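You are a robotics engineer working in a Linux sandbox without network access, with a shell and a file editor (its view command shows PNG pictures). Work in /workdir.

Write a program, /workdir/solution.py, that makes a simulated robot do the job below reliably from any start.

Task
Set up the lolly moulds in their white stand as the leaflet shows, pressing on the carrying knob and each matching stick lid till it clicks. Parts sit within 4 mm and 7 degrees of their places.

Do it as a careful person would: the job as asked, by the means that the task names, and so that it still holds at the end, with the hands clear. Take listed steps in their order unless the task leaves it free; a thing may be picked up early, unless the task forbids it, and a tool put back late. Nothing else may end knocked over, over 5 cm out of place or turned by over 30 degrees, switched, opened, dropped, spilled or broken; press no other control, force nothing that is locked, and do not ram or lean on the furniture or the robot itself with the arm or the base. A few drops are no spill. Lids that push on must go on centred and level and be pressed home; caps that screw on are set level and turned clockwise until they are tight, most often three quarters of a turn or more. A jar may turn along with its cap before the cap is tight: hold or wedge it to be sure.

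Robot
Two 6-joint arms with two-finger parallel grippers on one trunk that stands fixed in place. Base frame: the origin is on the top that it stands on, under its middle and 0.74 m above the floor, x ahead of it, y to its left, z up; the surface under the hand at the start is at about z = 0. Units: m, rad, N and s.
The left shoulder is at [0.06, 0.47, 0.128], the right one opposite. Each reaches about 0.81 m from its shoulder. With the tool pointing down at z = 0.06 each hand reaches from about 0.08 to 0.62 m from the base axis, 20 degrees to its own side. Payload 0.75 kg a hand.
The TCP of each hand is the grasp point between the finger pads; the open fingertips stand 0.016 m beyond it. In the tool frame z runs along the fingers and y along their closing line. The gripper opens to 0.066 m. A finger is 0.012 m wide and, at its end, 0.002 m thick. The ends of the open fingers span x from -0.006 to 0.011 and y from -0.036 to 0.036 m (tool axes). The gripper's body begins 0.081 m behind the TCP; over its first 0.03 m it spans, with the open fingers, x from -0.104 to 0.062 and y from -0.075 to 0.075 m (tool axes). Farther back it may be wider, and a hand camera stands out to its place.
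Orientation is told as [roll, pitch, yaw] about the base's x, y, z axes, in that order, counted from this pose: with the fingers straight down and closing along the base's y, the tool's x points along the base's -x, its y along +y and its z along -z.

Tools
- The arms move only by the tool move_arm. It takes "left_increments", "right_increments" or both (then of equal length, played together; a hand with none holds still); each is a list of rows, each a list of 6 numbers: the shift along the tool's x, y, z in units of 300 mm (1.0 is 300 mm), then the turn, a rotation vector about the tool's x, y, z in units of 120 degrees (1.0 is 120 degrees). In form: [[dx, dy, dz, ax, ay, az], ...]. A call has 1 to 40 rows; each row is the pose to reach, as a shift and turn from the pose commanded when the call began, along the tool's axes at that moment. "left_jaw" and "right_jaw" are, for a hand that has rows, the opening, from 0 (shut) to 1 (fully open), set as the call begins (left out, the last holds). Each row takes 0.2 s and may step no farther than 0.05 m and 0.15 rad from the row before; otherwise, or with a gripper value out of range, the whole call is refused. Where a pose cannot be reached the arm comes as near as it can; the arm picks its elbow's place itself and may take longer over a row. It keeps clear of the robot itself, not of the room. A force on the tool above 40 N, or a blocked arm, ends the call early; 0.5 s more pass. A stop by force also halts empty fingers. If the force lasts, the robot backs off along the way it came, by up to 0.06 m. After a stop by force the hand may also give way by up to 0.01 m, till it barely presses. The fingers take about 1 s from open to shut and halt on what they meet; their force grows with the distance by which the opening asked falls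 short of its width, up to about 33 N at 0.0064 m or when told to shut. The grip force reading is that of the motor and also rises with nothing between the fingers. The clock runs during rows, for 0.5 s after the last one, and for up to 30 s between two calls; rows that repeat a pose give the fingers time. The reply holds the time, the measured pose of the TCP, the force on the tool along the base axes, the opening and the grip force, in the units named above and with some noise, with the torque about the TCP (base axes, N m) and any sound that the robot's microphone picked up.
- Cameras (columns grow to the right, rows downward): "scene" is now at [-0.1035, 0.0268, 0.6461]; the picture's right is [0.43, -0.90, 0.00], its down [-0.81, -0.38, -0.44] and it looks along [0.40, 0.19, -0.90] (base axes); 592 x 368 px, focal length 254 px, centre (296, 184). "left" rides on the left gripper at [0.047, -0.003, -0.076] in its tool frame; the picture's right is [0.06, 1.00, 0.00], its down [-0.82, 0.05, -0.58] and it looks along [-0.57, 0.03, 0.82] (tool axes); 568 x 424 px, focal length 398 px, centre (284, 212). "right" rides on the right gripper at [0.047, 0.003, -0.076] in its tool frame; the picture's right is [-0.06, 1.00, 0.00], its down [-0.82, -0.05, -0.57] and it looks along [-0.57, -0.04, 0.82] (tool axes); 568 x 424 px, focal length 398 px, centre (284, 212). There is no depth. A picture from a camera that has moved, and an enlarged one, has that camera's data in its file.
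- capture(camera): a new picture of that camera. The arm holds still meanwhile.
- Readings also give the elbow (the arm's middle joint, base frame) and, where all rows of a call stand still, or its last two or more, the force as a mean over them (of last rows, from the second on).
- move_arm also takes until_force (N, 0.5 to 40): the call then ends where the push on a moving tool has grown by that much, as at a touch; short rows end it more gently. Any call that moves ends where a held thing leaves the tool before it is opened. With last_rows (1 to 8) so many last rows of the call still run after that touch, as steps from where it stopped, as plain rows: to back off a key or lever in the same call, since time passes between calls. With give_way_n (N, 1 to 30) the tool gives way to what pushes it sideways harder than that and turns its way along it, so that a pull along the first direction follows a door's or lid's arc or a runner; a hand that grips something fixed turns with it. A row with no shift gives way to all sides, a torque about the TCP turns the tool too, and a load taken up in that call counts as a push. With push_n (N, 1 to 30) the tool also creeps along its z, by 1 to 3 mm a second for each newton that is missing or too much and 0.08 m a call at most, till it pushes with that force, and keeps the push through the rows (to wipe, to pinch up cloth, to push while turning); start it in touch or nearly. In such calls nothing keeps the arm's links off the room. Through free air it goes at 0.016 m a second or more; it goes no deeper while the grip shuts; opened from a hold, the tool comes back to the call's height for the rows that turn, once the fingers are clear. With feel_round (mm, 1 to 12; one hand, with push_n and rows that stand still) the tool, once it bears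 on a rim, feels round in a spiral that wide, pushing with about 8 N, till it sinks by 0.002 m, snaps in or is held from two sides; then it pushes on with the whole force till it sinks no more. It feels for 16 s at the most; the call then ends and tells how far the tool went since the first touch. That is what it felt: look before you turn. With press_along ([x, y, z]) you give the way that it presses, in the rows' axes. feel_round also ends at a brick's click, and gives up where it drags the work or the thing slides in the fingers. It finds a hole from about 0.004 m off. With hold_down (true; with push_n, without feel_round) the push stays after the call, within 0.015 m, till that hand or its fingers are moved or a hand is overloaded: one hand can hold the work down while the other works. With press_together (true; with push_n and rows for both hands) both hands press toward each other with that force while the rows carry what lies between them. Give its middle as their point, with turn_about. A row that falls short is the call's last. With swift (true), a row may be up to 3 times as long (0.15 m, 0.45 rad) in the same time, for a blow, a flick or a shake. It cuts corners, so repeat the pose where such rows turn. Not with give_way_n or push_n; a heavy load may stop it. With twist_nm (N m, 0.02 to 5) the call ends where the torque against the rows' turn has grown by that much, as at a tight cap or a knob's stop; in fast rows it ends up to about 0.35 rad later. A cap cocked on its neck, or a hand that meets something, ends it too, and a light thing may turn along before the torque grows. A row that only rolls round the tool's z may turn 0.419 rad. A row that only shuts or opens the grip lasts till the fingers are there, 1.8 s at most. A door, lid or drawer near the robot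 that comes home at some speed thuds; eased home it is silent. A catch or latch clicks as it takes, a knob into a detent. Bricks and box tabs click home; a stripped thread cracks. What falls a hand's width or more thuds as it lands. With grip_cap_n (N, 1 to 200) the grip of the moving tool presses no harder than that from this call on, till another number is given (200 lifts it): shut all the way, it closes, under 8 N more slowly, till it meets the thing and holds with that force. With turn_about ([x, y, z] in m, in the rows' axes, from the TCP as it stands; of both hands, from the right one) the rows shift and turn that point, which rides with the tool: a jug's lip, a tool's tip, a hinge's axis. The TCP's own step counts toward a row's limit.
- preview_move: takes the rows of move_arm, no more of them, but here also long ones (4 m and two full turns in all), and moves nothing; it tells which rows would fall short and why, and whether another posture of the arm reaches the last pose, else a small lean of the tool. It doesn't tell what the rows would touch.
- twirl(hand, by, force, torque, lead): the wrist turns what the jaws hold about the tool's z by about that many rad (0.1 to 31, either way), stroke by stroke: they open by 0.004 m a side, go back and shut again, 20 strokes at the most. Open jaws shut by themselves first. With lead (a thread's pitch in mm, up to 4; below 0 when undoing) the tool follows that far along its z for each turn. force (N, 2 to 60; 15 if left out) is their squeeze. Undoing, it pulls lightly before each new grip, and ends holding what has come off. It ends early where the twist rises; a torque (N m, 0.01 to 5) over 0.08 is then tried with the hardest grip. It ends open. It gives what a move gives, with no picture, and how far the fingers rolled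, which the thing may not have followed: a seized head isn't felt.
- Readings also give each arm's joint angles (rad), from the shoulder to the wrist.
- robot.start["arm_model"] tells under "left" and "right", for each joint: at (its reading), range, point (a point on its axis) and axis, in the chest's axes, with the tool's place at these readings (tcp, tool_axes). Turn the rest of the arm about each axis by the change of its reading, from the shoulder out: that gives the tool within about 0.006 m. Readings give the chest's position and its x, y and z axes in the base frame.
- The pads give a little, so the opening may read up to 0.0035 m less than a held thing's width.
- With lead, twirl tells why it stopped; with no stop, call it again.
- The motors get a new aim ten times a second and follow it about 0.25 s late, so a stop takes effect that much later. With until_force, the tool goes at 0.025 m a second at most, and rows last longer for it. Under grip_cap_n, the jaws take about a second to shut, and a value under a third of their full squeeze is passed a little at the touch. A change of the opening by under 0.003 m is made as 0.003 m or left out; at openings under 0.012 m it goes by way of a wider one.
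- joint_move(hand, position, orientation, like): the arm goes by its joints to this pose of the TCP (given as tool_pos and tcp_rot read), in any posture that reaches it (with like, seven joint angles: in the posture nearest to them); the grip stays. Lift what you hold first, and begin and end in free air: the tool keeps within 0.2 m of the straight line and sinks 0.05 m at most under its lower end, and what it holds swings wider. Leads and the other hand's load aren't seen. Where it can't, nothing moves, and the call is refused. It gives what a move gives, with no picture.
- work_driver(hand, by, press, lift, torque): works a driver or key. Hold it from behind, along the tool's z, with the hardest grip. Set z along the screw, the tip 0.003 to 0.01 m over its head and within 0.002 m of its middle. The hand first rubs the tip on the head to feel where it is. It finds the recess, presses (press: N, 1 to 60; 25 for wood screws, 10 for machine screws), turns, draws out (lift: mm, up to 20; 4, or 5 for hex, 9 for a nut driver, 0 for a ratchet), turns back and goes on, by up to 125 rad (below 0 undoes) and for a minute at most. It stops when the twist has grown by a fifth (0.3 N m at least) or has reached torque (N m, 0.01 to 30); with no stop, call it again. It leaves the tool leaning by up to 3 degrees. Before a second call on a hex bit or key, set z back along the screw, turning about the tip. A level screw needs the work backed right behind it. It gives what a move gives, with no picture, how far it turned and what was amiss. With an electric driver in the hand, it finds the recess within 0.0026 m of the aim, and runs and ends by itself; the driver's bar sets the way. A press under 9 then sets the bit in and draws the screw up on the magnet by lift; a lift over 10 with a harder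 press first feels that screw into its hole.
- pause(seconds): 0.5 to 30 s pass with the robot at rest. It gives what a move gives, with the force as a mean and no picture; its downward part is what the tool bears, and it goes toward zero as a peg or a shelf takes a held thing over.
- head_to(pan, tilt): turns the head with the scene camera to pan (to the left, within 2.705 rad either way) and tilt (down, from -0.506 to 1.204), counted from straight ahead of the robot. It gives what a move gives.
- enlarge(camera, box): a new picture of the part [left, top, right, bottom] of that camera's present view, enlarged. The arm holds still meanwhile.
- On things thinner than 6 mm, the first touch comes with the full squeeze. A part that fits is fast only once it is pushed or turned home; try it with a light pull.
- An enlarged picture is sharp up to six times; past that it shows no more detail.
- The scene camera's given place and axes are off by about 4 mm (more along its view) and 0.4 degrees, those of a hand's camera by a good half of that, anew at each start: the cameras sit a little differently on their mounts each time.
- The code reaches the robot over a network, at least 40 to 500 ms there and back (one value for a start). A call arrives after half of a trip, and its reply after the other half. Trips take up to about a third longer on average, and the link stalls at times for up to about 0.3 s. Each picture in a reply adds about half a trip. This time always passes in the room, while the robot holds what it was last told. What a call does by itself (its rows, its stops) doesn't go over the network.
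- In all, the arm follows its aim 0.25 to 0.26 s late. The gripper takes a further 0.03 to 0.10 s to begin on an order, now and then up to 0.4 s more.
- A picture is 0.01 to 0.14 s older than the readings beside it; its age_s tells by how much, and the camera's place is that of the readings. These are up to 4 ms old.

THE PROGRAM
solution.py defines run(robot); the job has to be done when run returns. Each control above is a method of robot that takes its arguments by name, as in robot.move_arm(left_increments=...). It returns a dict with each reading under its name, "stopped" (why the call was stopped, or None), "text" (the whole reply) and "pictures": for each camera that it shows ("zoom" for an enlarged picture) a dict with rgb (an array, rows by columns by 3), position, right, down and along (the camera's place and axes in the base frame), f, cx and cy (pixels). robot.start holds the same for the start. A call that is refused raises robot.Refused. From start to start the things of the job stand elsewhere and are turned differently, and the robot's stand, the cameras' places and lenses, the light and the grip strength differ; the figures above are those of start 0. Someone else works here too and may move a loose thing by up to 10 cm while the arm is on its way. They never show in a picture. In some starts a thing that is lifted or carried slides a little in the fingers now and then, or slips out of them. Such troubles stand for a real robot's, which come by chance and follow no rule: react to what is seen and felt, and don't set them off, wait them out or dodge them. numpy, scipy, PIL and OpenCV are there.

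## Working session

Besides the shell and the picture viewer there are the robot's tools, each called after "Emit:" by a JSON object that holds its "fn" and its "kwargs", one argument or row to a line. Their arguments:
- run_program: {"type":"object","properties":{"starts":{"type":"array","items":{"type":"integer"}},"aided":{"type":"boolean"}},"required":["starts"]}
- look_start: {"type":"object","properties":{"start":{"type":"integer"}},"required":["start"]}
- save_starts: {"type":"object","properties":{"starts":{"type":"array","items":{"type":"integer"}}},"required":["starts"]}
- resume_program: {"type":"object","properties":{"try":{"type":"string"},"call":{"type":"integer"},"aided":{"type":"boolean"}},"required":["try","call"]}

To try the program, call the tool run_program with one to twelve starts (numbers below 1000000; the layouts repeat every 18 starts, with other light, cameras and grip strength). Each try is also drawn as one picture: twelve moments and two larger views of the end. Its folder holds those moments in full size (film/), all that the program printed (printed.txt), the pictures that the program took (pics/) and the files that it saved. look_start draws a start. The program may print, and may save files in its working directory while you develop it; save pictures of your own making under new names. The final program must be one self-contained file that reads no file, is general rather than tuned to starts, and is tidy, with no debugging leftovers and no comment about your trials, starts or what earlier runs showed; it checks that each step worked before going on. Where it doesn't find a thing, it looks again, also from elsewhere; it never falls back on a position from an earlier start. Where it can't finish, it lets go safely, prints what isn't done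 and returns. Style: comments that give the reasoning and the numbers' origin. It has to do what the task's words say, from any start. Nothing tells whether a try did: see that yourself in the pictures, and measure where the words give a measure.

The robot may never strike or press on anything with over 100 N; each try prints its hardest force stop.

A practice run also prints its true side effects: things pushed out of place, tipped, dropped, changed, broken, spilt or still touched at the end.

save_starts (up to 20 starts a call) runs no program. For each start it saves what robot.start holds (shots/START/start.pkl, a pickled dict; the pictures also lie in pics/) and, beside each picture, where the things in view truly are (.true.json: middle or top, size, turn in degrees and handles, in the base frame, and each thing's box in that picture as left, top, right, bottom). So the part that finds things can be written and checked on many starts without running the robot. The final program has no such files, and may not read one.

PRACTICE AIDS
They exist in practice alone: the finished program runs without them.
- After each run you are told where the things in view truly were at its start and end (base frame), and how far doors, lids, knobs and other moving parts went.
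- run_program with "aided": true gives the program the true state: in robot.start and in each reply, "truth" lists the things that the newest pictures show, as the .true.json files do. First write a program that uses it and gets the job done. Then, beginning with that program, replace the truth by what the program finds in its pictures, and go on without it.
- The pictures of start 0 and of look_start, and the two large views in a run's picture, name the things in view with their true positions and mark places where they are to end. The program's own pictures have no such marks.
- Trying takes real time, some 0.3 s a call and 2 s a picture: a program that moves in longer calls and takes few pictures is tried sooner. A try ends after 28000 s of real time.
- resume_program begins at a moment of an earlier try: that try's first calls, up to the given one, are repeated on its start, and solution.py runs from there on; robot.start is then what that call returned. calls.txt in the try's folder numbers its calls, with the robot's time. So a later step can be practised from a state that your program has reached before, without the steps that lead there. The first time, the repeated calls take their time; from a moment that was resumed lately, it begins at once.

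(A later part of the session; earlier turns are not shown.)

```bash
cd /workdir; cat src/p7_plan.py
```

```text
# --------------------------------------------------------------------------------------
# Planning: which hand takes a part where, whether it changes hands, and how it goes in
# --------------------------------------------------------------------------------------

LEAST_ROOM = 2 * MM
LOOK_BACKS = (0.09, 0.06)  # how far back along the fingers a pick begins; the second if reach is short
HAND_BACK = 0.07           # the same for a handover


class Grip:
    """G: the tool's pose in the part's axes. width: of the part between the pads. final: the
    fingers hold the part's upper end, so that it can go in. point: the place between the pads."""

    def __init__(self, G, width, cost=0.0, final=False, point=None):
        self.G, self.width, self.cost, self.final, self.point = G, width, cost, final, point

    def gap(self, spare=24 * MM):
        return round(min(self.width + spare, FULL_GAP), 3)


def grips_at(point, closing, width, depth, slants, cost=0.0, final=False, approach=-Z):
    """Grips on a point of a part (mm), with the fingertips reaching depth past it. A slant is
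    an angle about the closing line, counted from the given approach."""
    found, point = [], np.array(point) * MM
    for slant, flip in itertools.product(slants, (1, -1)):
        z = turn(closing, slant * DEG)[:3, :3] @ approach
        R = np.c_[np.cross(flip * closing, z), flip * closing, z]
        # The middle of the pads lies 2 mm off the tool's axis, towards the camera.
        G = pose(R, point - R @ (2 * MM, 0, FINGERTIP - depth * MM))
        skew = abs((slant + 45) % 90 - 45)
        found.append(Grip(G, width * MM, cost + skew / 45, final and abs(slant) <= 45, point))
    return found


ALONG = range(-45, 46, 15)
ACROSS = [sign * 90 + slant for sign in (1, -1) for slant in ALONG]
ENDWISE = np.arange(-5, 6) * 22.5
GRIPS = {
    lid_kind: grips_at((0, 0, 19), X, 11.4, 12, ALONG, final=True)                 # the handle's faces
    + grips_at((0, 0, 24), Y, 19.5, 12, ALONG, 0.6, final=True)                    # its edges
    + grips_at((0, 0, 26), Y, 20, 6, ACROSS, 0.6) + grips_at((0, 0, 26), Y, 20, 2, ACROSS, 1.2)
    + grips_at((0, 0, -27), Y, 10.6, 10, ACROSS) + grips_at((0, 0, -42), Y, 10.6, 10, ACROSS, 0.5)
    + grips_at((0, 18, -1.7), Z, 10.5, 3, ENDWISE, 0.8, approach=-Y)               # plate and plug, at either end
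    + grips_at((0, -18, -1.7), Z, 10.5, 3, ENDWISE, 0.8, approach=Y)
    + grips_at((0, 0, 1.7), Y, 54, 9, (-105, -90, -75, 75, 90, 105), 1.5),         # the plate from end to end
    mould_kind: sum((grips_at((0, y, 77), X, 24, 12, ALONG, abs(y) / 30, final=True) for y in (0, -9, 9)), [])
    + grips_at((0, 0, 77), Y, 48, 12, ALONG, 0.4, final=True)
    + grips_at((0, 0, 25), X, 21.5, 12, ACROSS, 0.5) + grips_at((0, 0, 25), Y, 46, 6, ACROSS, 0.5)
    + grips_at((0, 0, 60), X, 23, 12, ACROSS, 0.8) + grips_at((0, 0, 60), Y, 47, 6, ACROSS, 0.8),
    knob_kind: grips_at((0, 0, 92), Y, 28, 10, ALONG, final=True)                  # the head
    + sum((grips_at((0, 0, z), Y, width, depth, ACROSS, cost + (9 - depth) / 5) for depth in (9, 4)
           for z, width, cost in ((38, 18.5, 0), (24, 19.5, 0.4), (54, 17.5, 0.4), (68, 16.7, 0.8))), []),
}


def spins(part):
    """The turns about its own axis that leave a part looking the same."""
    return [turn(Z, angle) for angle in np.arange(0, 2 * np.pi, np.pi / (6 if part.kind is knob_kind else 1))]


def strain(q):
    """The cost of a posture: a stretched arm sags and sticks most, and limits leave no room."""
    return 3 * max(0, 0.95 - q[2]) + 2 * max(0, abs(q[5]) - 2.6) + 0.2 * abs(q[3])


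def tightness(room):
    return 5 * max(0, 1 - room / (12 * MM)) ** 2


class Step:
    """One step of a plan: the hand 'side' picks, takes over or puts in, with this grip."""

    def __init__(self, action, side, grip, cost, **details):
        self.action, self.side, self.grip, self.cost = action, side, grip, cost
        self.__dict__.update(details)


def way_out(world, part, side, T, gap, far):
    """Tool poses that lead the part from the grasp T to free air, or None. A standing part
    rises straight; one that lies under something is first drawn out sideways."""
    held, stands = carry(inv(T) @ part.pose(), part.kind.skin), part.pose()[2, 2] > 0.8
    if stands:
        sunk = part.kind is lid_kind or part.pose()[2, 3] > FLOOR_Z / 2
        ways, far, ignore = [[shift(0, 0, 0.075 if sunk else 0.03) @ T]], 0.04, (part, world.holder, world.stand)
    else:
        ways = [[]] + [[nudged(T, np.r_[out * np.cos(a), out * np.sin(a), rise, 0, 0, yaw * DEG])]
                       for out, yaw in ((0.012, 0), (0.025, 0), (0.012, 30), (0.012, -30), (0.04, 0), (0.025, 30),
                                        (0.025, -30), (0.06, 0), (0.02, 60), (0.02, -60))
                       for rise in (0.01, 0.025) for a in np.arange(8) * np.pi / 4]
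        ignore = (part,)
    least = min(clearance(world, carry(T, held), ignore) - 1 * MM, 2 * MM)
    for way in ways:
        way = way + [back((way or [T])[-1], far)]
        legs = [straight(side, A, B, 0.012) for A, B in zip([T] + way, way)]
        if all(legs):
            stops = sum(legs, [])
            if (all(clearance(world, carry(chain(side, q)[0], held), ignore) > least for q in stops)
                    and all(arm_clearance(world, side, q, gap, (part,)) > LEAST_ROOM / 2 for q in stops[::2])):
                return way
    return None


def pick_choices(part):
    """Picks that an arm can reach, unchecked. The hand may lean a little from square to a
    lying part, which then rolls to suit the pads."""
    P = part.pose()
    lies = P[2, 2] < 0.8
    turned = [LEVEL]
    if part.kind is knob_kind:
        turned = [turn(Z, np.arctan2(P[2, 1], P[2, 0]))] if lies else spins(part)
    for grip, spin in itertools.product(GRIPS[part.kind], turned):
        pivot = Y if abs(grip.G[2, 1]) > 0.5 else Z
        for lean in (0, -12, 12, -24, 24, -36, 36) if lies and grip.width < 0.03 else (0,):
            G = spin @ shift(*grip.point) @ turn(pivot, lean * DEG) @ shift(*-grip.point) @ grip.G
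            slant = np.arccos(np.clip(-P[2] @ G[:, 2], -1, 1))
            for side in SHOULDER if slant < 62 * DEG else ():
                q = reach(side, P @ G)
                if q is not None:
                    # The round knob doesn't mind; a lid's flat stick may flip out of the pads.
                    lean_cost = abs(lean) / 40 if part.kind is knob_kind else (lean / 11) ** 2
                    yield Step("pick", side, grip, grip.cost + strain(q) + slant + lean_cost, G=G)


def check_pick(world, part, step):
    """Adds the cost of the surroundings to a pick; False if they rule it out."""
    T, best = part.pose() @ step.G, None
    for spare, cost in ((24 * MM, 0), (14 * MM, 0.7)):
        gap = step.grip.gap(spare)
        room = arm_clearance(world, step.side, reach(step.side, T), gap, (part,))
        if room < LEAST_ROOM or part.shape.clearance(part.pose(), carry(T, hand_points(gap)), ROOMY) < LEAST_ROOM:
            continue
        for far in LOOK_BACKS:
            way = straight(step.side, T, back(T, far), 0.023)
            rooms = [arm_clearance(world, step.side, q, gap, (part,)) for q in way] if way else [0]
            if min(rooms) > LEAST_ROOM and rooms[-1] > 3 * LEAST_ROOM:
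                option = cost + tightness(min(room, *rooms)) + 20 * (LOOK_BACKS[0] - far), gap, far
                best = min(best or option, option)
                break
        if best and best[0] < 0.7:
            break
    if best is None:
        return False
    cost, step.gap, step.far = best
    step.out = way_out(world, part, step.side, T, step.grip.width, step.far)
    step.cost += cost + 0.5 * len(step.out or ())
    return step.out is not None


# How far above its seat a part hovers with its lower end 15 to 25 mm over the opening.
HOVER = {knob_kind: 0.035, mould_kind: 0.064, lid_kind: 0.072}

# height: how far above its seat a part meets the rim (stud, deck, mould). corner: of what goes
# in, in the part's axes. leans: across and along, enough to dip that corner by about 2 mm.
# inset: how far from the sides it dips in, about twice the error of aim. dip: how deep. A
# mould's height is hard to see end-on, so it goes on to a light touch; a lid that touched
# would tip its mould.
Entry = collections.namedtuple("Entry", "height corner leans inset dip")
ENTRY = {knob_kind: Entry(STUD_Z - DECK_Z, np.array([4.5, 4.5, 0]) * MM, (5 * DEG, 5 * DEG), 1.5 * MM, 0.6 * MM),
         mould_kind: Entry(DECK_Z - FLOOR_Z, np.array([12, 24, 0]) * MM, (6 * DEG, 3 * DEG), 2.7 * MM, 3 * MM),
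         lid_kind: Entry(7 * MM, np.array([8, 20, -7]) * MM, (6.5 * DEG, 3 * DEG), 2.7 * MM, 1.5 * MM)}


def poor_sight(world, part, side, grip, P):
    """The cost of what the hand's camera can't see of a part that it holds at P. It should look down
    at the stand, and past the knob; and looking straight into a mould, it can't tell its tilt."""
    camera = P @ grip.G @ world.cameras[side].T
    cost = 4 * max(0, angle_between(camera[:3, 2], -Z) - 55 * DEG)
    if world.knob.seated():
        local = inv(world.knob.pose())
        cost += 6 * KNOB.blocks(carry(local, camera[:3, 3]), carry(local @ P, part.kind.skin[::5])).mean()
    return cost + 3 * (part.kind is mould_kind and np.abs(carry(inv(P), camera[:3, 3])[:2]).max() < 32 * MM)


def put_in(world, part, side, grip, seat):
    """The best way to put the part in with this grip, or None."""
    best = None
    for spin in spins(part) if grip.final and angle_between(grip.G[:3, 2], -Z) < 52 * DEG else ():
        # Beside the knob there may be no room to follow a mould right down; it then slides the rest.
        for short in (0, 0.012, 0.024) if part.kind is mould_kind else (0,):
            T = shift(0, 0, short) @ seat @ spin @ grip.G
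            q = reach(side, T)
            if q is None or (best and strain(q) + 100 * short >= best.cost - grip.cost):
                continue
            ways = [straight(side, T, shift(0, 0, HOVER[part.kind] - short) @ T), straight(side, T, back(T, 0.06))]
            if None in ways:
                continue
            # The fingers come in shut and leave open.
            room = min(arm_clearance(world, side, p, gap, (part,))
                       for way, gap in zip(ways, (round(grip.width, 3), grip.gap(14 * MM))) for p in [q] + way)
            cost = grip.cost + strain(ways[0][-1]) + 100 * short + tightness(room) + angle_between(T[:3, 2], -Z)
            cost += 3 * (part.kind is lid_kind and abs(grip.G[1, 1]) > 0.7)  # held by its edges, a lid swings aside
            cost += poor_sight(world, part, side, grip, shift(0, 0, ENTRY[part.kind].height) @ seat @ spin)
            if room > 1.5 * LEAST_ROOM and (best is None or cost < best.cost):
                best = Step("put", side, grip, cost, spin=spin, short=short)
    return best


def hands_clear(giver, taker, margin=8 * MM):
    """Can the taker come in and the giver leave, the part being where both grips have it?"""
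    for a, b in ((giver, taker), (taker, giver)):
        shape, points = hand_shape(a.gap()), hand_points(b.gap())
        if any(shape.clearance(a.G, carry(back(b.G, away), points), ROOMY) < margin for away in (0, 0.03, HAND_BACK)):
            return False
    return True


def meeting(world, part, side, giver, taker):
    """The best pose of the part for the hand 'side' to take it over, with its cost, or None.
    The two hands come down on it from their own sides, about equally steeply."""
    grips = {side: taker, OTHER[side]: giver}
    left, right = grips["left"].G[:3, 2], grips["right"].G[:3, 2]
    if not 55 * DEG < angle_between(left, right) < 150 * DEG or not hands_clear(giver, taker):
        return None
    down, across = unit(left + right), unit(right - left)
    level = pose(np.array([np.cross(across, -down), across, -down]))
    middle = (giver.G[:3, 3] + taker.G[:3, 3]) / 2
    options = []
    for (x, z), pitch, yaw in itertools.product(((0.27, 0.19), (0.2, 0.19), (0.27, 0.25)), (0, -20, 20), (0, 20, -20)):
        P = shift(x, 0, z) @ turn(Z, yaw * DEG) @ turn(Y, pitch * DEG) @ level @ shift(*-middle)
        qs = {hand: reach(hand, P @ grips[hand].G) for hand in grips}
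        if all(q is not None for q in qs.values()):
            options.append((sum(map(strain, qs.values())) + z + (abs(pitch) + abs(yaw)) / 100, P, qs))
    for cost, P, qs in sorted(options, key=lambda option: option[0]):
        ways = {hand: straight(hand, P @ grip.G, back(P @ grip.G, HAND_BACK)) for hand, grip in grips.items()}
        if (all(ways.values()) and clearance(world, carry(P, part.kind.skin), (part,)) >= ROOMY
                and all(arm_clearance(world, hand, q, FULL_GAP, (part,)) > 0.015
                        for hand in grips for q in (qs[hand], ways[hand][-1]))):
            return cost, P
    return None


HANDOVER_COST, LAYING_COST = 3.0, 12.0


def endings_for(world, part, seat, *held):
    """By (side, grip), the step that would put the part in, or None."""
    endings = {}
    for side, grip in [*itertools.product(SHOULDER, GRIPS[part.kind]), *held]:
        step = endings[side, grip] = put_in(world, part, side, grip, seat.pose())
        if step:
            step.cost += seat.grudge(side, grip)
    return endings


def plan(world, part, endings, held=None):
    """The cheapest steps from where the part lies, or from held = (side, grip), to its seat or,
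    failing that, to a free spot; None if it can't be taken. It is an A* search in which the
    dear checks are made last."""
    cheapest = {side: min((step.cost for step in endings.values() if step and step.side == side), default=np.inf)
                for side in SHOULDER}
    queue, count, done = [], itertools.count(), set()
    to_lay = LAYING_COST + 3 * part.layings

    def offer(spent, steps, checked):
        last = steps[-1]
        ending = endings.get((last.side, last.grip))
        to_come = 0 if last.action in ("put", "lay") else min(
            ending.cost if ending else np.inf, HANDOVER_COST + cheapest[OTHER[last.side]],
            2 * HANDOVER_COST + cheapest[last.side], to_lay)
        heapq.heappush(queue, (spent + last.cost + to_come, next(count), spent, steps, checked))

    for step in [Step("hold", *held, 0)] if held else pick_choices(part):
        # Grips like one that has failed on this part are tried last.
        step.cost += sum(3.0 for side, grip in part.failed if side == step.side and not held
                         and np.allclose(grip.point, step.grip.point) and apart(grip.G, step.grip.G)[1] < 20 * DEG)
        offer(0, [step], step.action == "hold")
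    while queue:
        _, _, spent, steps, checked = heapq.heappop(queue)
        last = steps[-1]
        if last.action in ("put", "lay"):
            return steps
        if (last.side, last.grip) in done:
            continue
        if not checked:
            if last.action == "pick":
                checked = check_pick(world, part, last)
            elif found := meeting(world, part, last.side, steps[-2].grip, last.turned):
                checked, last.cost, last.place = True, last.cost + found[0], found[1]
            if checked:
                offer(spent, steps, True)
            continue
        done.add((last.side, last.grip))
        spent += last.cost
        offer(spent, steps + [endings.get((last.side, last.grip)) or Step("lay", last.side, last.grip, to_lay)], True)
        side = OTHER[last.side]
        for grip in GRIPS[part.kind] if len(steps) < 3 and min(cheapest.values()) < np.inf else ():
            if ((endings.get((side, grip)) or len(steps) == 1 and grip.cost < 1.6) and (side, grip) not in done
                    and np.linalg.norm(grip.G[:3, 3] - last.grip.G[:3, 3]) > 0.015):
                for spin in spins(part)[::2 if part.kind is knob_kind else 1]:
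                    turned = Grip(spin @ grip.G, grip.width)
                    offer(spent, steps + [Step("take", side, grip, HANDOVER_COST + grip.cost, turned=turned)], False)
    return None


def laying(world, part, side):
    """A tool pose in which the held part can be let go on an open spot that both hands reach,
    as nearly at rest as its grip allows; None if there is none."""
    def crowding(spot):
        free = [clearance(world, ring(0.025 * k, 0.02, 12) + spot, (part,), 0.015) > 0 for k in range(1, 6)]
        return np.linalg.norm(spot - (0.26, -0.05, 0)) / 0.1 - (free + [False]).index(False)

    gap = round(min(2 * world.fingers[side][1].T[1, 3] + 14 * MM, FULL_GAP), 3)
    held, ways = carry(part.T, part.kind.skin), []
    for rest, spin in itertools.product(part.kind.rests_on_mat[::2], spins(part)):
        T = rest @ spin @ inv(part.T)
        slant = angle_between(T[:3, 2], -Z)
        short = max(0, slant - 55 * DEG)  # the hand can't lie flatter, so the part tips the rest of the way
        T = turn(unit(np.cross(Z, T[:3, 2])), short) @ T
        lowest = carry(T, held)[:, 2].min()
        drop = max(2 * MM, 4 * MM + lowest - carry(T, hand_points(gap))[:, 2].min())
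        if short < 60 * DEG:
            ways.append((slant + 2 * short + 100 * drop, shift(0, 0, drop - lowest) @ T))
    spots = sorted(box(np.arange(0.1, 0.5, 0.03), np.arange(-0.3, 0.42, 0.03), [0]), key=crowding)
    options = [(0.05 * rank + cost, shift(*spot) @ T) for rank, spot in enumerate(spots[:60]) for cost, T in ways]
    for _, T in sorted(options, key=lambda option: option[0]):
        way = straight(side, back(T, LOOK_BACKS[1]), T)
        if way and all(arm_clearance(world, side, q, gap, (part,)) > 3 * LEAST_ROOM and clearance(
                world, carry(chain(side, q)[0] @ part.T, part.kind.skin), (part,)) > 0.01 for q in way):
            return T
    return None


# --------------------------------------------------------------------------------------
# The leaflet, and carrying the stand to where the hands have room
# --------------------------------------------------------------------------------------

class Seat:
    """A place to fill: T in the axes of the stand or, for a lid, of the mould in the seat below."""

    def __init__(self, stand, kind, colour, T, below=None):
        self.stand, self.kind, self.colour, self.T, self.below = stand, kind, colour, T, below
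        self.part, self.searches = None, 0
        self.tried = []  # the (side, grip) of attempts to fill it

    def __str__(self):
        return f"{self.colour} {self.kind.name}"

    def suits(self, part):
        return (part.kind, part.colour) == (self.kind, self.colour)

    def fill(self, world, part):
        """Books the part as sitting here. It looks the same whichever way round it went in."""
        self.part = part
        world.put(part, self.pose(), self.base())

    def grudge(self, side, grip):
        """The added cost of a grip like those that have been tried here in vain."""
        return sum(3.0 for hand, tried in self.tried if hand == side and apart(tried.G, grip.G)[1] < 20 * DEG)

    def base(self):
        return self.below.part if self.below and self.below.part else self.stand

    def pose(self):
        return self.base().pose() @ (self.below.T if self.below and not self.below.part else LEVEL) @ self.T

    def level(self, height=0.0):
        """The upright pose at a height over the seat."""
        return shift(*self.pose()[:3, 3] + height * Z) @ turn(Z, yaw_of(self.pose()))

    def height(self, part):
        return part.pose()[2, 3] - self.pose()[2, 3]


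def leaflet_steps(stand):
    """The knob, the moulds of each row, the lids of each row. Seen from above, the colours run
    teal, yellow, pink in one row and back in the other, so either row may count as the first:
    the one farther from the left arm does, and each row is filled from its far end."""
    def nearness(seat):
        return -np.linalg.norm(seat.pose()[:3, 3] - SHOULDER["left"])

    rows = sorted((sorted((Seat(stand, mould_kind, colour, shift(50 * MM * column * row, 43 * MM * row, FLOOR_Z))
                           for column, colour in zip((-1, 0, 1), ("teal", "yellow", "pink"))), key=nearness)
                   for row in (1, -1)), key=lambda seats: sum(map(nearness, seats)))
    lids = [[Seat(stand, lid_kind, seat.colour, shift(0, 0, MOULD_H), seat) for seat in seats] for seats in rows]
    return [[Seat(stand, knob_kind, "white", shift(0, 0, DECK_Z))]] + rows + lids


def carrying(world, move):
    """The step that carries the stand by its knob, just off the mat, by the shift 'move', or None."""
    knob, best = world.knob, None
    load = [thing for thing in world.known() if thing is world.stand or thing.seated()]
    points = np.vstack([carry(thing.pose(), thing.kind.skin) for thing in load])
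    least = min(clearance(world, points, load) - 1 * MM, 6 * MM)
    count = 1 + int(np.linalg.norm(move) / 0.008)
    if any(clearance(world, points + move * k / count, load) < least for k in range(1, count + 1)):
        return None
    for side, grip, spin in itertools.product(SHOULDER, GRIPS[knob_kind], spins(knob)):
        T = knob.pose() @ spin @ grip.G
        way = straight(side, T, shift(*move) @ T, 0.03) if grip.final else None
        if way and (best is None or grip.cost + strain(way[0]) < best.cost):
            ends = [straight(side, A, back(A, LOOK_BACKS[1]), 0.03) for A in (T, shift(*move) @ T)]
            if all(ends):
                gap = grip.gap(14 * MM)
                room = min([arm_clearance(world, side, q, gap, (knob,)) for q in [reach(side, T)] + ends[0]]
                           + [arm_clearance(world, side, q, gap, load) for q in way + ends[1]])
                cost = grip.cost + strain(way[0]) + tightness(room)
                if room > LEAST_ROOM and (best is None or cost < best.cost):
                    best = Step("carry", side, grip, cost, G=spin @ grip.G, gap=gap, move=move)
    return best


def better_places(world, seats, wanted=()):
    """Shifts of the stand as (gain, shift), best first. An upright hand is at ease from 0.30 to
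    0.50 m from its shoulder, unless the wall is in the way of its upper arm; and loose parts,
    the wanted ones most, need 0.1 m of room."""
    places, S = {tuple(seat.pose()[:2, 3].round(2)) for seat in seats}, world.stand.pose()
    loose = [thing for thing in world.known() if thing.loose()]
    middles = np.array([thing.middle() for thing in loose]).reshape(-1, 3) * (1, 1, 0) + (0, 0, DECK_Z)
    weights = np.array([6.0 if thing in wanted else 1.0 for thing in loose])

    def stretch(side, place):
        q = solve_arm(side, pose(TOOL_DOWN, (*place, 0.15)))
        beyond = abs(np.linalg.norm(place - SHOULDER[side][:2]) - 0.4) - 0.1
        return (max(beyond, 0) / 0.04) ** 2 + (0 if q is None else tightness(wall_room(world, side, q)))

    def unease(move):
        crowd = np.maximum(0, 1 - STAND.distance(carry(inv(S), middles - move)) / 0.1)
        return (max(min(stretch(side, place + move[:2]) for side in SHOULDER) for place in places)
                + weights @ crowd ** 2 + np.linalg.norm(move) / 0.08)

    steps, now = np.arange(-0.12, 0.121, 0.02), unease(np.zeros(3))
    return sorted(((now - unease(move), move) for move in box(steps, steps, [0])
                   if 0.025 < np.linalg.norm(move) < 0.125), key=lambda option: -option[0])
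```

```bash
cd /workdir; cat src/p8_arm.py; cat dev/hooks.py; cat tmp/bench2.py; cat tmp/t14.py
```

```text
# --------------------------------------------------------------------------------------
# Moving a soft arm. Goals are true joint angles; commands allow for offsets, sag and friction
# --------------------------------------------------------------------------------------

ROW_SHIFT, ROW_TURN, MOST_ROWS = 0.3, 120 * DEG, 40  # the units and the limit of move_arm
FAST, SLOW = 0.04, 0.008                             # m a row; a row takes 0.2 s

# A joint rests SAG per metre of the hand's leverage below its command, and trails a moving
# command by DRAG, plus DRAG_LOADED per metre of leverage (rad). These and the joints'
# STIFFNESS (N m a rad) are fitted to the arms' readings.
SAG = np.array([0, 38, 33, 88, 71, 0]) * 1e-3
DRAG = np.array([4.7, 0, 7.6, 1.6, 1.5, 3.9]) * 1e-3
DRAG_LOADED = np.array([0, 24, 0, 0, 0, 0]) * 1e-3
STIFFNESS = np.array([68, 195, 170, 39, 39, 20])


def leverage(side, q):
    tool, points, axes = chain(side, q)
    return -np.cross(axes, carry(tool, (0, 0, -0.11)) - points)[:, 2]


def trail(side, q, heading):
    """Reading less command, for joints that last moved in the directions 'heading'."""
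    arm = leverage(side, q)
    return SAG * arm - heading * (DRAG + DRAG_LOADED * np.abs(arm))


def row(aim, T):
    step = inv(aim) @ T
    return [float(value) for value in np.r_[step[:3, 3] / ROW_SHIFT, rotvec(step) / ROW_TURN]]


class Setback(Exception):
    """A step didn't work as meant; the job looks again and tries anew."""


class Arm:
    """aim: the pose last commanded, which rows count from. heading: the way each joint last
    moved. escape: where to draw back to if the present step goes wrong."""

    def __init__(self, robot, world, side, arms):
        self.robot, self.world, self.side, self.arms = robot, world, side, arms
        self.tool, self.heading = world.tools[side], np.zeros(6)
        self.grip, self.escape, self.clicked = None, None, False
        self.note(robot.start)
        self.aim = chain(side, self.command_for(self.q))[0]

    def note(self, reply):
        self.tool.read = solve_arm(self.side, read_pose(reply, self.side))
        self.force, self.gap = np.array(reply[self.side + "_force"]), reply[self.side + "_finger_gap"]
        self.world.set_gap(self.side, self.gap)

    @property
    def q(self):
        return self.tool.read + self.tool.offset

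    def pose(self):
        return self.tool.pose()

    def part(self):
        return next((thing for thing in self.world.known() if thing.carrier is self.tool), None)

    def grips(self):
        """Is the part between the pads? They give a little, and it may sit askew."""
        return -5 * MM < self.gap - self.grip.width < 5 * MM

    def send(self, poses, jaw=None, **options):
        """One call of move_arm, through commanded poses."""
        options[self.side + "_increments"] = [row(self.aim, T) for T in poses]
        if jaw is not None:
            options[self.side + "_jaw"] = float(np.clip(jaw / FULL_GAP, 0, 1))
        try:
            reply = self.robot.move_arm(**options)
        except self.robot.Refused as refusal:
            raise Setback(f"a move of the {self.side} arm was refused: {refusal}") from refusal
        for arm in self.arms.values():
            arm.note(reply)
        self.clicked |= any(word in str(reply.get("heard")) for word in ("snap", "click"))
        self.aim = poses[-1]
        why = reply["stopped"] or next((key for key in reply if "out of reach" in key), None)
        if why:  # the robot's command then stays where the arm has got to
            self.aim, self.heading = read_pose(reply, self.side), np.zeros(6)
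            raise Setback(f"a move of the {self.side} arm ended early ({why})")

    def steer(self, commands, pace, rests=1, **options):
        """Sends rows that lead through commanded joint angles, and rows to come to rest in."""
        commands = [solve_arm(self.side, self.aim)] + commands
        fine = [chain(self.side, a + (b - a) * k / count)[0] for a, b in zip(commands, commands[1:])
                for count in [int(np.abs(b - a).max() / 0.01) + 1] for k in range(1, count + 1)]
        poses = [self.aim]
        for T, after in zip(fine, fine[1:]):
            distance, angle = apart(poses[-1], after)
            if distance > pace or angle > 3.3 * pace:
                poses.append(T)
        poses = poses[1:] + [fine[-1]] * (1 + rests)
        for first in range(0, len(poses), MOST_ROWS):
            self.send(poses[first:first + MOST_ROWS], **options)

    def nudge(self, step):
        """Changes the joints' commands by a step; those left at zero stay stuck where they are."""
        self.heading = np.where(step != 0, np.sign(step), self.heading)
        self.steer([solve_arm(self.side, self.aim) + step], SLOW / 2, rests=0)

    def command_for(self, q):
        read = q - self.tool.offset
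        return read - trail(self.side, read, self.heading)

    def follow(self, goals, pace=FAST, free=True, **options):
        """Moves through true joint angles. free: nothing will be touched, so what the arm
        ends short of its goal can be put down to its joints."""
        begin, commands = self.q, []
        for here, goal in zip([begin] + goals, goals):
            # Friction is taken up before a leg, so that all joints set off together.
            self.heading = np.where(np.abs(goal - here) > 0.0015, np.sign(goal - here), self.heading)
            commands += [self.command_for(here), self.command_for(goal)]
        self.steer(commands, pace, **options)
        if free:
            missed = np.where(np.abs(self.q - begin) > 0.002, 0.7, 0.5) * (self.q - goals[-1])
            self.aim = chain(self.side, commands[-1] + missed)[0]
        if np.abs(self.q - begin).max() > 0.3:
            self.world.drift(self.side)

    def travel(self, goal, gap=None):
        """Goes to true joint angles through free air."""
        if goal is None:
            raise Setback(f"the {self.side} arm can't reach")
        self.escape = None
        self.follow(route(self.world, self.side, self.q, goal, max(gap or 0, self.gap)), jaw=gap)
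        if apart(self.pose(), chain(self.side, goal)[0])[0] > 0.03:
            raise Setback(f"the {self.side} arm hasn't arrived")

    def slide(self, *poses, pace=2 * SLOW, **options):
        """Moves the tool in straight lines through true poses."""
        goals, here = [], self.pose()
        for T in poses:
            move = between(here, T)
            count = int(max(np.linalg.norm(move[:3]) / 0.02, np.linalg.norm(move[3:]) / 0.08)) + 1
            goals += [solve_arm(self.side, nudged(here, move * k / count)) for k in range(1, count + 1)]
            here = T
        if any(q is None for q in goals) or np.abs(np.diff([self.q] + goals, axis=0)).max() > 1.5:
            raise Setback(f"the {self.side} arm can't reach")
        self.follow(goals, pace, **options)

    def motions(self, point):
        """How each joint shifts and turns a point of the tool (tool axes)."""
        return lever(self.pose()[:3, :3] @ point) @ jacobian(self.side, self.q)

    def settle(self, T, point=(0, 0, 0), axis=None, within=1.0 * MM):
        """Brings a point (tool axes) onto the line along 'axis' through its place at pose T. The
        last of the error is left to the wrist. It sticks and slips by about 1 mm at the
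        fingers, so each nudge is a fresh draw, and the demand eases as they go on."""
        axis = T[:3, 2] if axis is None else axis
        across = np.eye(3) - np.outer(axis, axis)
        for attempt in range(9):
            miss, twist = carry(T, point) - carry(self.pose(), point), between(self.pose(), T)[3:]
            if attempt > 1 and np.linalg.norm(miss) > 8 * MM:  # twice what friction explains
                raise Setback(f"something is in the way of the {self.side} hand")
            if attempt < 4 and (np.linalg.norm(miss) > 3.5 * MM or np.linalg.norm(twist) > 1.5 * DEG):
                self.slide(T, pace=SLOW)
            elif np.linalg.norm(across @ miss) > within * (1 + attempt / 8):
                J = self.motions(point)[:, 3:]
                # A degree of tilt counts as much as half a millimetre.
                step = np.linalg.lstsq(np.vstack([across @ J[:3], 0.03 * J[3:]]),
                                       np.r_[across @ miss, 0.03 * twist], rcond=None)[0]
                self.nudge(np.r_[0, 0, 0, 0.8 * step.clip(-0.03, 0.03)])
            else:
                break

    def wrist_step(self, point, move):
        """The step of the wrist's joints that shifts a point of the tool sideways without turning it."""
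        J = self.motions(point)[:, 3:]
        return np.r_[0, 0, 0, np.linalg.solve(J[[0, 1, 5]], np.r_[move[:2], 0]).clip(-0.04, 0.04)]

    def sink(self, point, rim, depth, push):
        """Lowers a point of the tool to a depth under a rim by the shoulder alone, so that no other
        joint slips. False if it lands on the rim: it then pushes with more than 'push' (N; friction
        alone reads up to 4), or falls behind its command by the 0.4 mm a newton that the arm gives."""
        level, lag = rim - depth, push * 0.4 * MM
        rate, height, behind = self.motions(point)[2, 1], carry(self.pose(), point)[2], None
        slack = 2 * np.abs(trail(self.side, self.q, 1) - trail(self.side, self.q, 0))[1] * (self.heading[1] < 0)
        while height > level:
            if behind is not None and (behind > lag + max(0, height - rim) or self.force[2] > push):
                return False
            step = np.clip(0.7 * (height - level), lag / 2, 4 * MM)
            self.nudge((slack - step / rate) * np.eye(6)[1])
            before, height, slack = height, carry(self.pose(), point)[2], 0.0
            # What the first step falls short by may just be friction that wasn't taken up yet.
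            short = step - (before - height)
            behind = min(short, 0) / 2 if behind is None or short < 0.4 * step else behind + short
        return True

    def jaws(self, gap, **options):
        self.send([self.aim] * 2, jaw=gap, **options)

    def press(self, T, point):
        """Pushes straight down at a point of the tool, harder and harder till it clicks, and
        keeps the tool turned as in T. A command that merely lay lower would bend the wrist, so
        each joint gets the lead that its share of the force needs. The robot stops at 40 N."""
        self.heading[:], righting = 0, np.zeros(3)
        for force in range(10, 47, 4):
            if self.clicked or np.linalg.norm(self.force) > 33:
                break
            J, twist = self.motions(point), between(self.pose(), T)[3:]
            righting += 0.4 * twist
            self.steer([self.command_for(self.q) - J[2] * force / STIFFNESS
                        + np.linalg.solve(J, np.r_[0, 0, 0, righting + twist / 2])], SLOW, rests=2)

    def relax(self):
        """Takes all load off the tool, leaving it where it is."""
        self.heading[:] = 0
        self.steer([self.command_for(self.q)], SLOW)


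# ======== development hooks (not part of the final program) ========
import pickle, time, traceback
np.set_printoptions(precision=1, suppress=True, linewidth=200)
_log = open('log.txt', 'w', buffering=1); _moves = []; _t0 = time.time(); _st = {'calls': 0}
def log(*a): print('[%d %.0fs]' % (_st['calls'], time.time() - _t0), *a, file=_log)
def desc(st):
    g = st.grip; G = g.G; p = carry(G, [0.002, 0, 0.006]) * 1000
    return f"{st.action[0:2]}{st.side[0].upper()}(z{p[2]:.0f} w{g.width*1000:.0f} a{angle_between(G[:3,2],-Z)/DEG:.0f} c{st.cost:.1f}" + (f" out{len(st.out)}" if st.action == 'pick' and len(st.out) > 1 else '') + (f" s{st.short*1000:.0f}" if st.action == 'put' and st.short else '') + ')'
class _Robot:
    def __init__(s, r): s.r = r; s.start = r.start; s.Refused = r.Refused; s.truth = None
    def __getattr__(s, n):
        f = getattr(s.r, n)
        def g(**k):
            rep = f(**k); _st['calls'] += 1
            if _st['calls'] > 1900: raise RuntimeError('dev bound')
            if rep.get('truth'): _st['truth'] = rep['truth']
            special = {a: b for a, b in k.items() if 'increments' not in a and a not in ('camera', 'box')}
            if n == 'move_arm':
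                extra = [l for l in rep['text'].split('\n') if l.split(':')[0] not in rep and l.strip()]
                if rep['stopped'] or extra or 'heard' in rep:
                    side = 'left' if 'left_increments' in k else 'right'
                    log('   reply', rep['stopped'], 'F', np.array(rep[side + '_force']), {a: b for a, b in rep.items() if a not in s.start and 'mean' not in a and 'allow' not in a})
            return rep
        return g
def _wrap(cls, name, before=None, after=None):
    f = getattr(cls, name)
    def g(self, *a, **k):
        c = before(self, *a, **k) if before else None
        r = f(self, *a, **k)
        if after: after(self, r, c, *a, **k)
        return r
    setattr(cls, name, g)
def _after_follow(arm, r, q0, goals, pace=FAST, free=True, **k):
    e = between(chain(arm.side, goals[-1])[0], arm.pose())
    if VERBOSE: log('     mv', arm.side[0], 'len %.0f' % (1000 * apart(chain(arm.side, q0)[0], chain(arm.side, goals[-1])[0])[0]), 'err', e[:3] * 1000, '%.1fdeg' % (np.linalg.norm(e[3:]) / DEG), 'F', arm.force)
_wrap(Arm, 'follow', lambda arm, *a, **k: arm.q.copy(), _after_follow)
def _rel(arm):
    part, seat = arm.part(), _st.get('seat')
    if part is None or seat is None: return ''
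    S = seat.pose(); d = inv(S) @ part.pose()
    return f'at {d[:3,3]*1000} tilt {rotvec(d @ turn(Z, -yaw_of(d)))[:2]/DEG} yaw {((yaw_of(d)/DEG+90)%180-90):.1f}'
def _after_send(arm, r, c, poses, jaw=None, **k):
    if _st.get('press'): log('     press F', arm.force, _rel(arm), 'CLICK' if arm.clicked else '')
_wrap(Arm, 'send', None, _after_send)
_wrap(Arm, 'press', lambda arm, T, *a: (log('     before press', arm.force, _rel(arm), arm.clicked), _st.update(press=[T])), lambda *a: _st.update(press=None))
def _tip(arm, point):
    part, seat = arm.part(), _st.get('seat'); e, c = ENTRY[part.kind][:2]
    p = carry(inv(seat.level(e + c[2])), carry(arm.pose(), point)); s = np.sign(p[:2])
    return np.r_[(c[:2] - np.abs(p[:2])), p[2]] * 1000
_wrap(Arm, 'sink', lambda arm, p, *a, **k: (_tip(arm, p), _st['calls']), lambda arm, r, c, p, *a, **k: log('   DIP' if k['push'] == 5 else '   SINK' if k['push'] == 7.5 else '   RIGHT', r, c[0], '->', _tip(arm, p), 'n', _st['calls'] - c[1], _rel(arm) if k['push'] > 5 else '', 'F', arm.force))
_wrap(Job, 'enter', lambda job, arm, *a: _st['calls'], lambda job, r, c, arm, *a: log('   ENTERED', arm.part(), _st['calls'] - c, _rel(arm)))
class _P(pickle.Pickler):
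    def persistent_id(s, o): return _names.get(id(o))
class _U(pickle.Unpickler):
    def persistent_load(s, n): return _objs[n]
_objs = {n: o for n, o in globals().items() if isinstance(o, (Kind, Shape)) or isinstance(o, type) and o.__module__ == Job.__module__}
_objs.update({f'g{k.name}{i}': g for k in GRIPS for i, g in enumerate(GRIPS[k])}); _objs.update({f'f{s}': FINGERS[s] for s in FINGERS})
_names = {id(o): n for n, o in _objs.items()}
def _dump_job(job):
    _objs['robot'] = job.robot; _names[id(job.robot)] = 'robot'
    h, job.world.relief.heights = job.world.relief.heights, None
    _P(open('j%04d.pkl' % _st['calls'], 'wb')).dump(job); job.world.relief.heights = h
_wrap(Job, 'advance', _dump_job)
RESUME = None
_wrap(Arm, 'jaws', None, lambda arm, r, c, gap, **k: log('     jaws', arm.side[0], gap, '-> %.1f' % (arm.gap * 1000)))
_wrap(World, 'regain', lambda w, v, t: t.T.copy(), lambda w, r, c, v, t: log('   regain', t, not np.allclose(c, t.T), between(c, t.T)[:3] * 1000, between(c, t.T)[3:] / DEG))
_wrap(World, 'search', lambda w, *a, **k: [t for t in w.things if t.T is None], lambda w, r, c, v, *a, **k: c and v.live and log('   search', v.name, [(str(t), t.T is not None and (t.middle() * 1000).round()) for t in c]))
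_wrap(World, 'loosen', lambda w, *a: _st.update(loosened=True))
_wrap(World, 'sight', lambda w, *a: _st.update(loosened=False), lambda w, r, c, *a: r and setattr(r, 'stayed', not _st['loosened']))
def _draw(v, world, fits):
    im = v.rgb.clip(0, 255).astype(np.uint8)
    for t in world.known():
        P, _, _, s = t.shape.outline(carry(inv(t.pose()), v.eye)); W = carry(t.pose(), P); ok = v.shows(W, 2)
        for u, w in v.project(W[ok]).astype(int): im[w, u - 1:u + 1] = (0, 255, 0) if t in fits else (255, 0, 0)
    cv2.imwrite('o%03d_%s.jpg' % (_st['calls'], v.name), im[:, :, ::-1])
def _after_look(job, fits, before, view, *a, **k):
    out = []
    for t, T in before.items():
        if t.T is None: out.append(f'{t} LOST'); continue
        if not t.placed(): continue
        d = between(T, t.T)
        if isinstance(t.carrier, Tool) or t is _st.get('part') or (t in fits and not fits[t].stayed):
            out.append(f"{t}: " + (f"{fits[t].share:.2f} {'' if fits[t].stayed else 'MOVED'} {d[:3]*1000}{d[3:]/DEG}" if t in fits else 'unseen'))
    log('   look', view.name, len(fits), 'S' if job.world.stand in fits else '', '; '.join(out)); _draw(view, job.world, fits)
def _state(w): return dict(P=w.P.astype(np.float32), mounts=w.mounts, bodies=[(None if b.T is None else b.T.copy(), w.bodies.index(b.carrier) if b.carrier else None) for b in w.bodies], tools={s: (t.read.copy(), t.offset.copy()) for s, t in w.tools.items()}, leaflets=w.relief.leaflets)
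def _before_look(job, view, *a, **k):
    if DUMP: pickle.dump(dict(world=_state(job.world), pic={**view.pic, 'rgb': cv2.imencode('.png', view.pic['rgb'])[1]}, tone=view.tone, name=view.name, read=getattr(view, 'read', None), gap=getattr(view, 'gap', None), part=job.world.things.index(_st['part']) if _st.get('part') else None), open('s%03d.pkl' % _st['calls'], 'wb'))
    return {t: t.T.copy() for t in job.world.known()}
_wrap(Job, 'look', _before_look, _after_look)
_wrap(Job, 'view_of', None, lambda job, v, c, name, pic: setattr(v, 'pic', pic))
def _step(job, part, step, *a): _st['part'] = part; _st['seat'] = a[0] if a else None; log(str(part), desc(step), (part.middle() * 1000).round())
_wrap(Job, 'lay', lambda job, arm: log('LAY', arm.part()))
_wrap(Job, 'carry_stand', lambda job, st: log('CARRY', desc(st), st.move))
for _n in ('pick', 'take_over', 'put'): _wrap(Job, _n, _step)
_wrap(Job, 'survey', None, lambda job, r, c: pickle.dump(dict(world=_state(job.world), carved=job.world.relief.carved, leaflets=job.world.relief.leaflets, walls=job.world.relief.walls), open('survey.pkl', 'wb')))
_wrap(Job, 'survey', None, lambda job, r, c: log('survey: missing', [str(t) for t in job.world.things if t.T is None], *[job.world.tools[s].offset / DEG for s in SHOULDER], 'walls', job.world.relief.walls))
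_init = Setback.__init__
def _sb(self, *a): _init(self, *a); _st['press'] = None; log('SETBACK', *a)
Setback.__init__ = _sb
_wrap(Job, 'inspect', lambda job, seats: _st['calls'], lambda job, r, c, seats: log('INSPECT', len(seats), 'calls', _st['calls'] - c, 'open', [str(s) for s in seats if s.part is None],
      'worst', max([(round(1000 * apart(s.part.pose(), s.pose())[0], 1), str(s)) for s in seats if s.part] or [0])))
VERBOSE = DUMP = True
_run = run
def run(robot):
    try:
        if RESUME:
            _objs['robot'] = _Robot(robot); _st['calls'] = int(RESUME[-8:-4]); job = _U(open(RESUME, 'rb')).load(); job.survey = lambda: None; Job.__getstate__ = lambda s: {k: v for k, v in s.__dict__.items() if k != 'survey'}
            globals()['Job'] = lambda r: job
        _run(_Robot(robot))
    except Exception: traceback.print_exc(limit=-3); log(traceback.format_exc())
    finally: log('end')
import sys; sys.path[:0]=['dev','tmp']
from bench_pale import *
import lib,copy
VAR=eval(sys.argv[1]); SCENE=len(sys.argv)>2
def one2(c):
    run,name,ns=c; W0,v,p0=state(f'{run}/s{ns[0]:03d}.pkl'); res=[]
    for n in ns[-2:]:
        W,v,part=state(f'{run}/s{n:03d}.pkl')
        if not isinstance(part.carrier,Tool) or (v.name=='scene')!=SCENE: continue
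        part.T=p0.T.copy(); W.loosen(part,part.play()/25); W.enter(v)
        if W.stand.placed(): W.sight(v,W.stand)
        P=W.P.copy(); Ts=[copy.deepcopy(b.T) for b in W.bodies]; off={s:t.offset.copy() for s,t in W.tools.items()}
        for k,var in enumerate(VAR):
            W.P=P.copy()
            for b,T in zip(W.bodies,Ts): b.T=copy.deepcopy(T)
            for s,t in W.tools.items(): t.offset=off[s].copy()
            W.enter(v); v.maps={a:b for a,b in v.maps.items() if 'pale' not in a}; lib.__dict__.update(var)
            f=W.sight(v,part); d=(inv(p0.T)@part.T)[:3,3]
            res.append((run,n,name,k,f.share if f else 0,*d*1000))
    return res
C=[c for c in cases() if 'mould' in c[1]]
R=sum(mp.Pool(2).map(one2,C),[]); pickle.dump(R,open('tmp/bench2.pkl','wb'))
for k,var in enumerate(VAR):
    print(var)
    for name in sorted({r[2] for r in R}):
        a=np.array([r[4:] for r in R if r[2]==name and r[3]==k]); e=np.hypot(a[:,1],a[:,2])
        print(f'  {name:13s} n{len(a)} share {np.percentile(a[:,0],[10,50]).round(2)} xy {np.percentile(e,[50,75,90,97]).round(1)} >2mm {(e>2).sum():2d} z {np.percentile(abs(a[:,3]),90):.1f}')
import sys,time; sys.path[:0]=['dev']
from jb import *
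import numpy as np, cv2
m,job=loadjob('runs/029_start61/j0573.pkl'); w=job.world; np.set_printoptions(precision=1,suppress=True)
seat=[s for s in job.open_seats() if s.colour=='teal'][0]
part=[t for t in w.known() if seat.suits(t) and t.loose()][0]
E=m.endings_for(w,part,seat); p=m.plan(w,part,E); st=p[0]; print([m.desc(s) for s in p])
T=part.pose()@st.G; held=m.carry(m.inv(T)@part.pose(),part.kind.skin)
print('start',m.clearance(w,m.carry(T,held),(part,))*1000,'holder',w.holder.shape.clearance(w.holder.pose(),m.carry(T,held),0.05)*1000)
for A,B in zip([T]+st.out,st.out):
    print(m.between(A,B)[:3]*1000,m.between(A,B)[3:]/m.DEG,len(m.straight(st.side,A,B,0.012)))
    mv=m.between(A,B); print(np.array([w.holder.shape.clearance(w.holder.pose(),m.carry(m.nudged(A,mv*k/30),held),0.05)*1000 for k in range(31)]))
m,job=loadjob('runs/029_start55/j0644.pkl'); w=job.world
seat=[s for s in job.open_seats() if s.colour=='yellow'][0]
part=[t for t in w.known() if seat.suits(t) and t.loose()][0]
E=m.endings_for(w,part,seat); p=m.plan(w,part,E); st=p[0]; print([m.desc(s) for s in p])
T=part.pose()@st.G; q=m.reach(st.side,T); print(T[:3,3]*1000,T[:3,2],q, m.arm_clearance(w,st.side,q,st.gap,(part,)))
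pts=m.carry(T,m.hand_points(st.gap)); _,J,_=m.chain(st.side,q); print(J*1000)
for c in ((0.363,-0.438),(0.363,-0.464),(0.363,-0.502),(0.363,-0.528)):
    d=np.hypot(*(pts[:,:2]-c).T); ok=pts[:,2]<0.2; i=np.where(ok,d,9).argmin(); print(c,d[i]*1000,pts[i]*1000,m.hand_points(st.gap)[i]*1000)
R=w.relief; i,j=R.cell_of(np.array([0.2,-0.6])); im=cv2.applyColorMap((R.carved[i:i+70,j:j+80]/0.27*255).astype(np.uint8),cv2.COLORMAP_JET); im=cv2.resize(im,None,fx=10,fy=10,interpolation=0)
for P in pts:
    u=((P[:2]-R.CORNER)/R.CELL-(i,j))*10; cv2.circle(im,(int(u[1]),int(u[0])),2,(255,255,255) if P[2]>0.2 else (0,0,0) if P[2]>0.04 else (255,0,255),-1)
cv2.imwrite('tmp/a.png',im[::-1,::-1])
```

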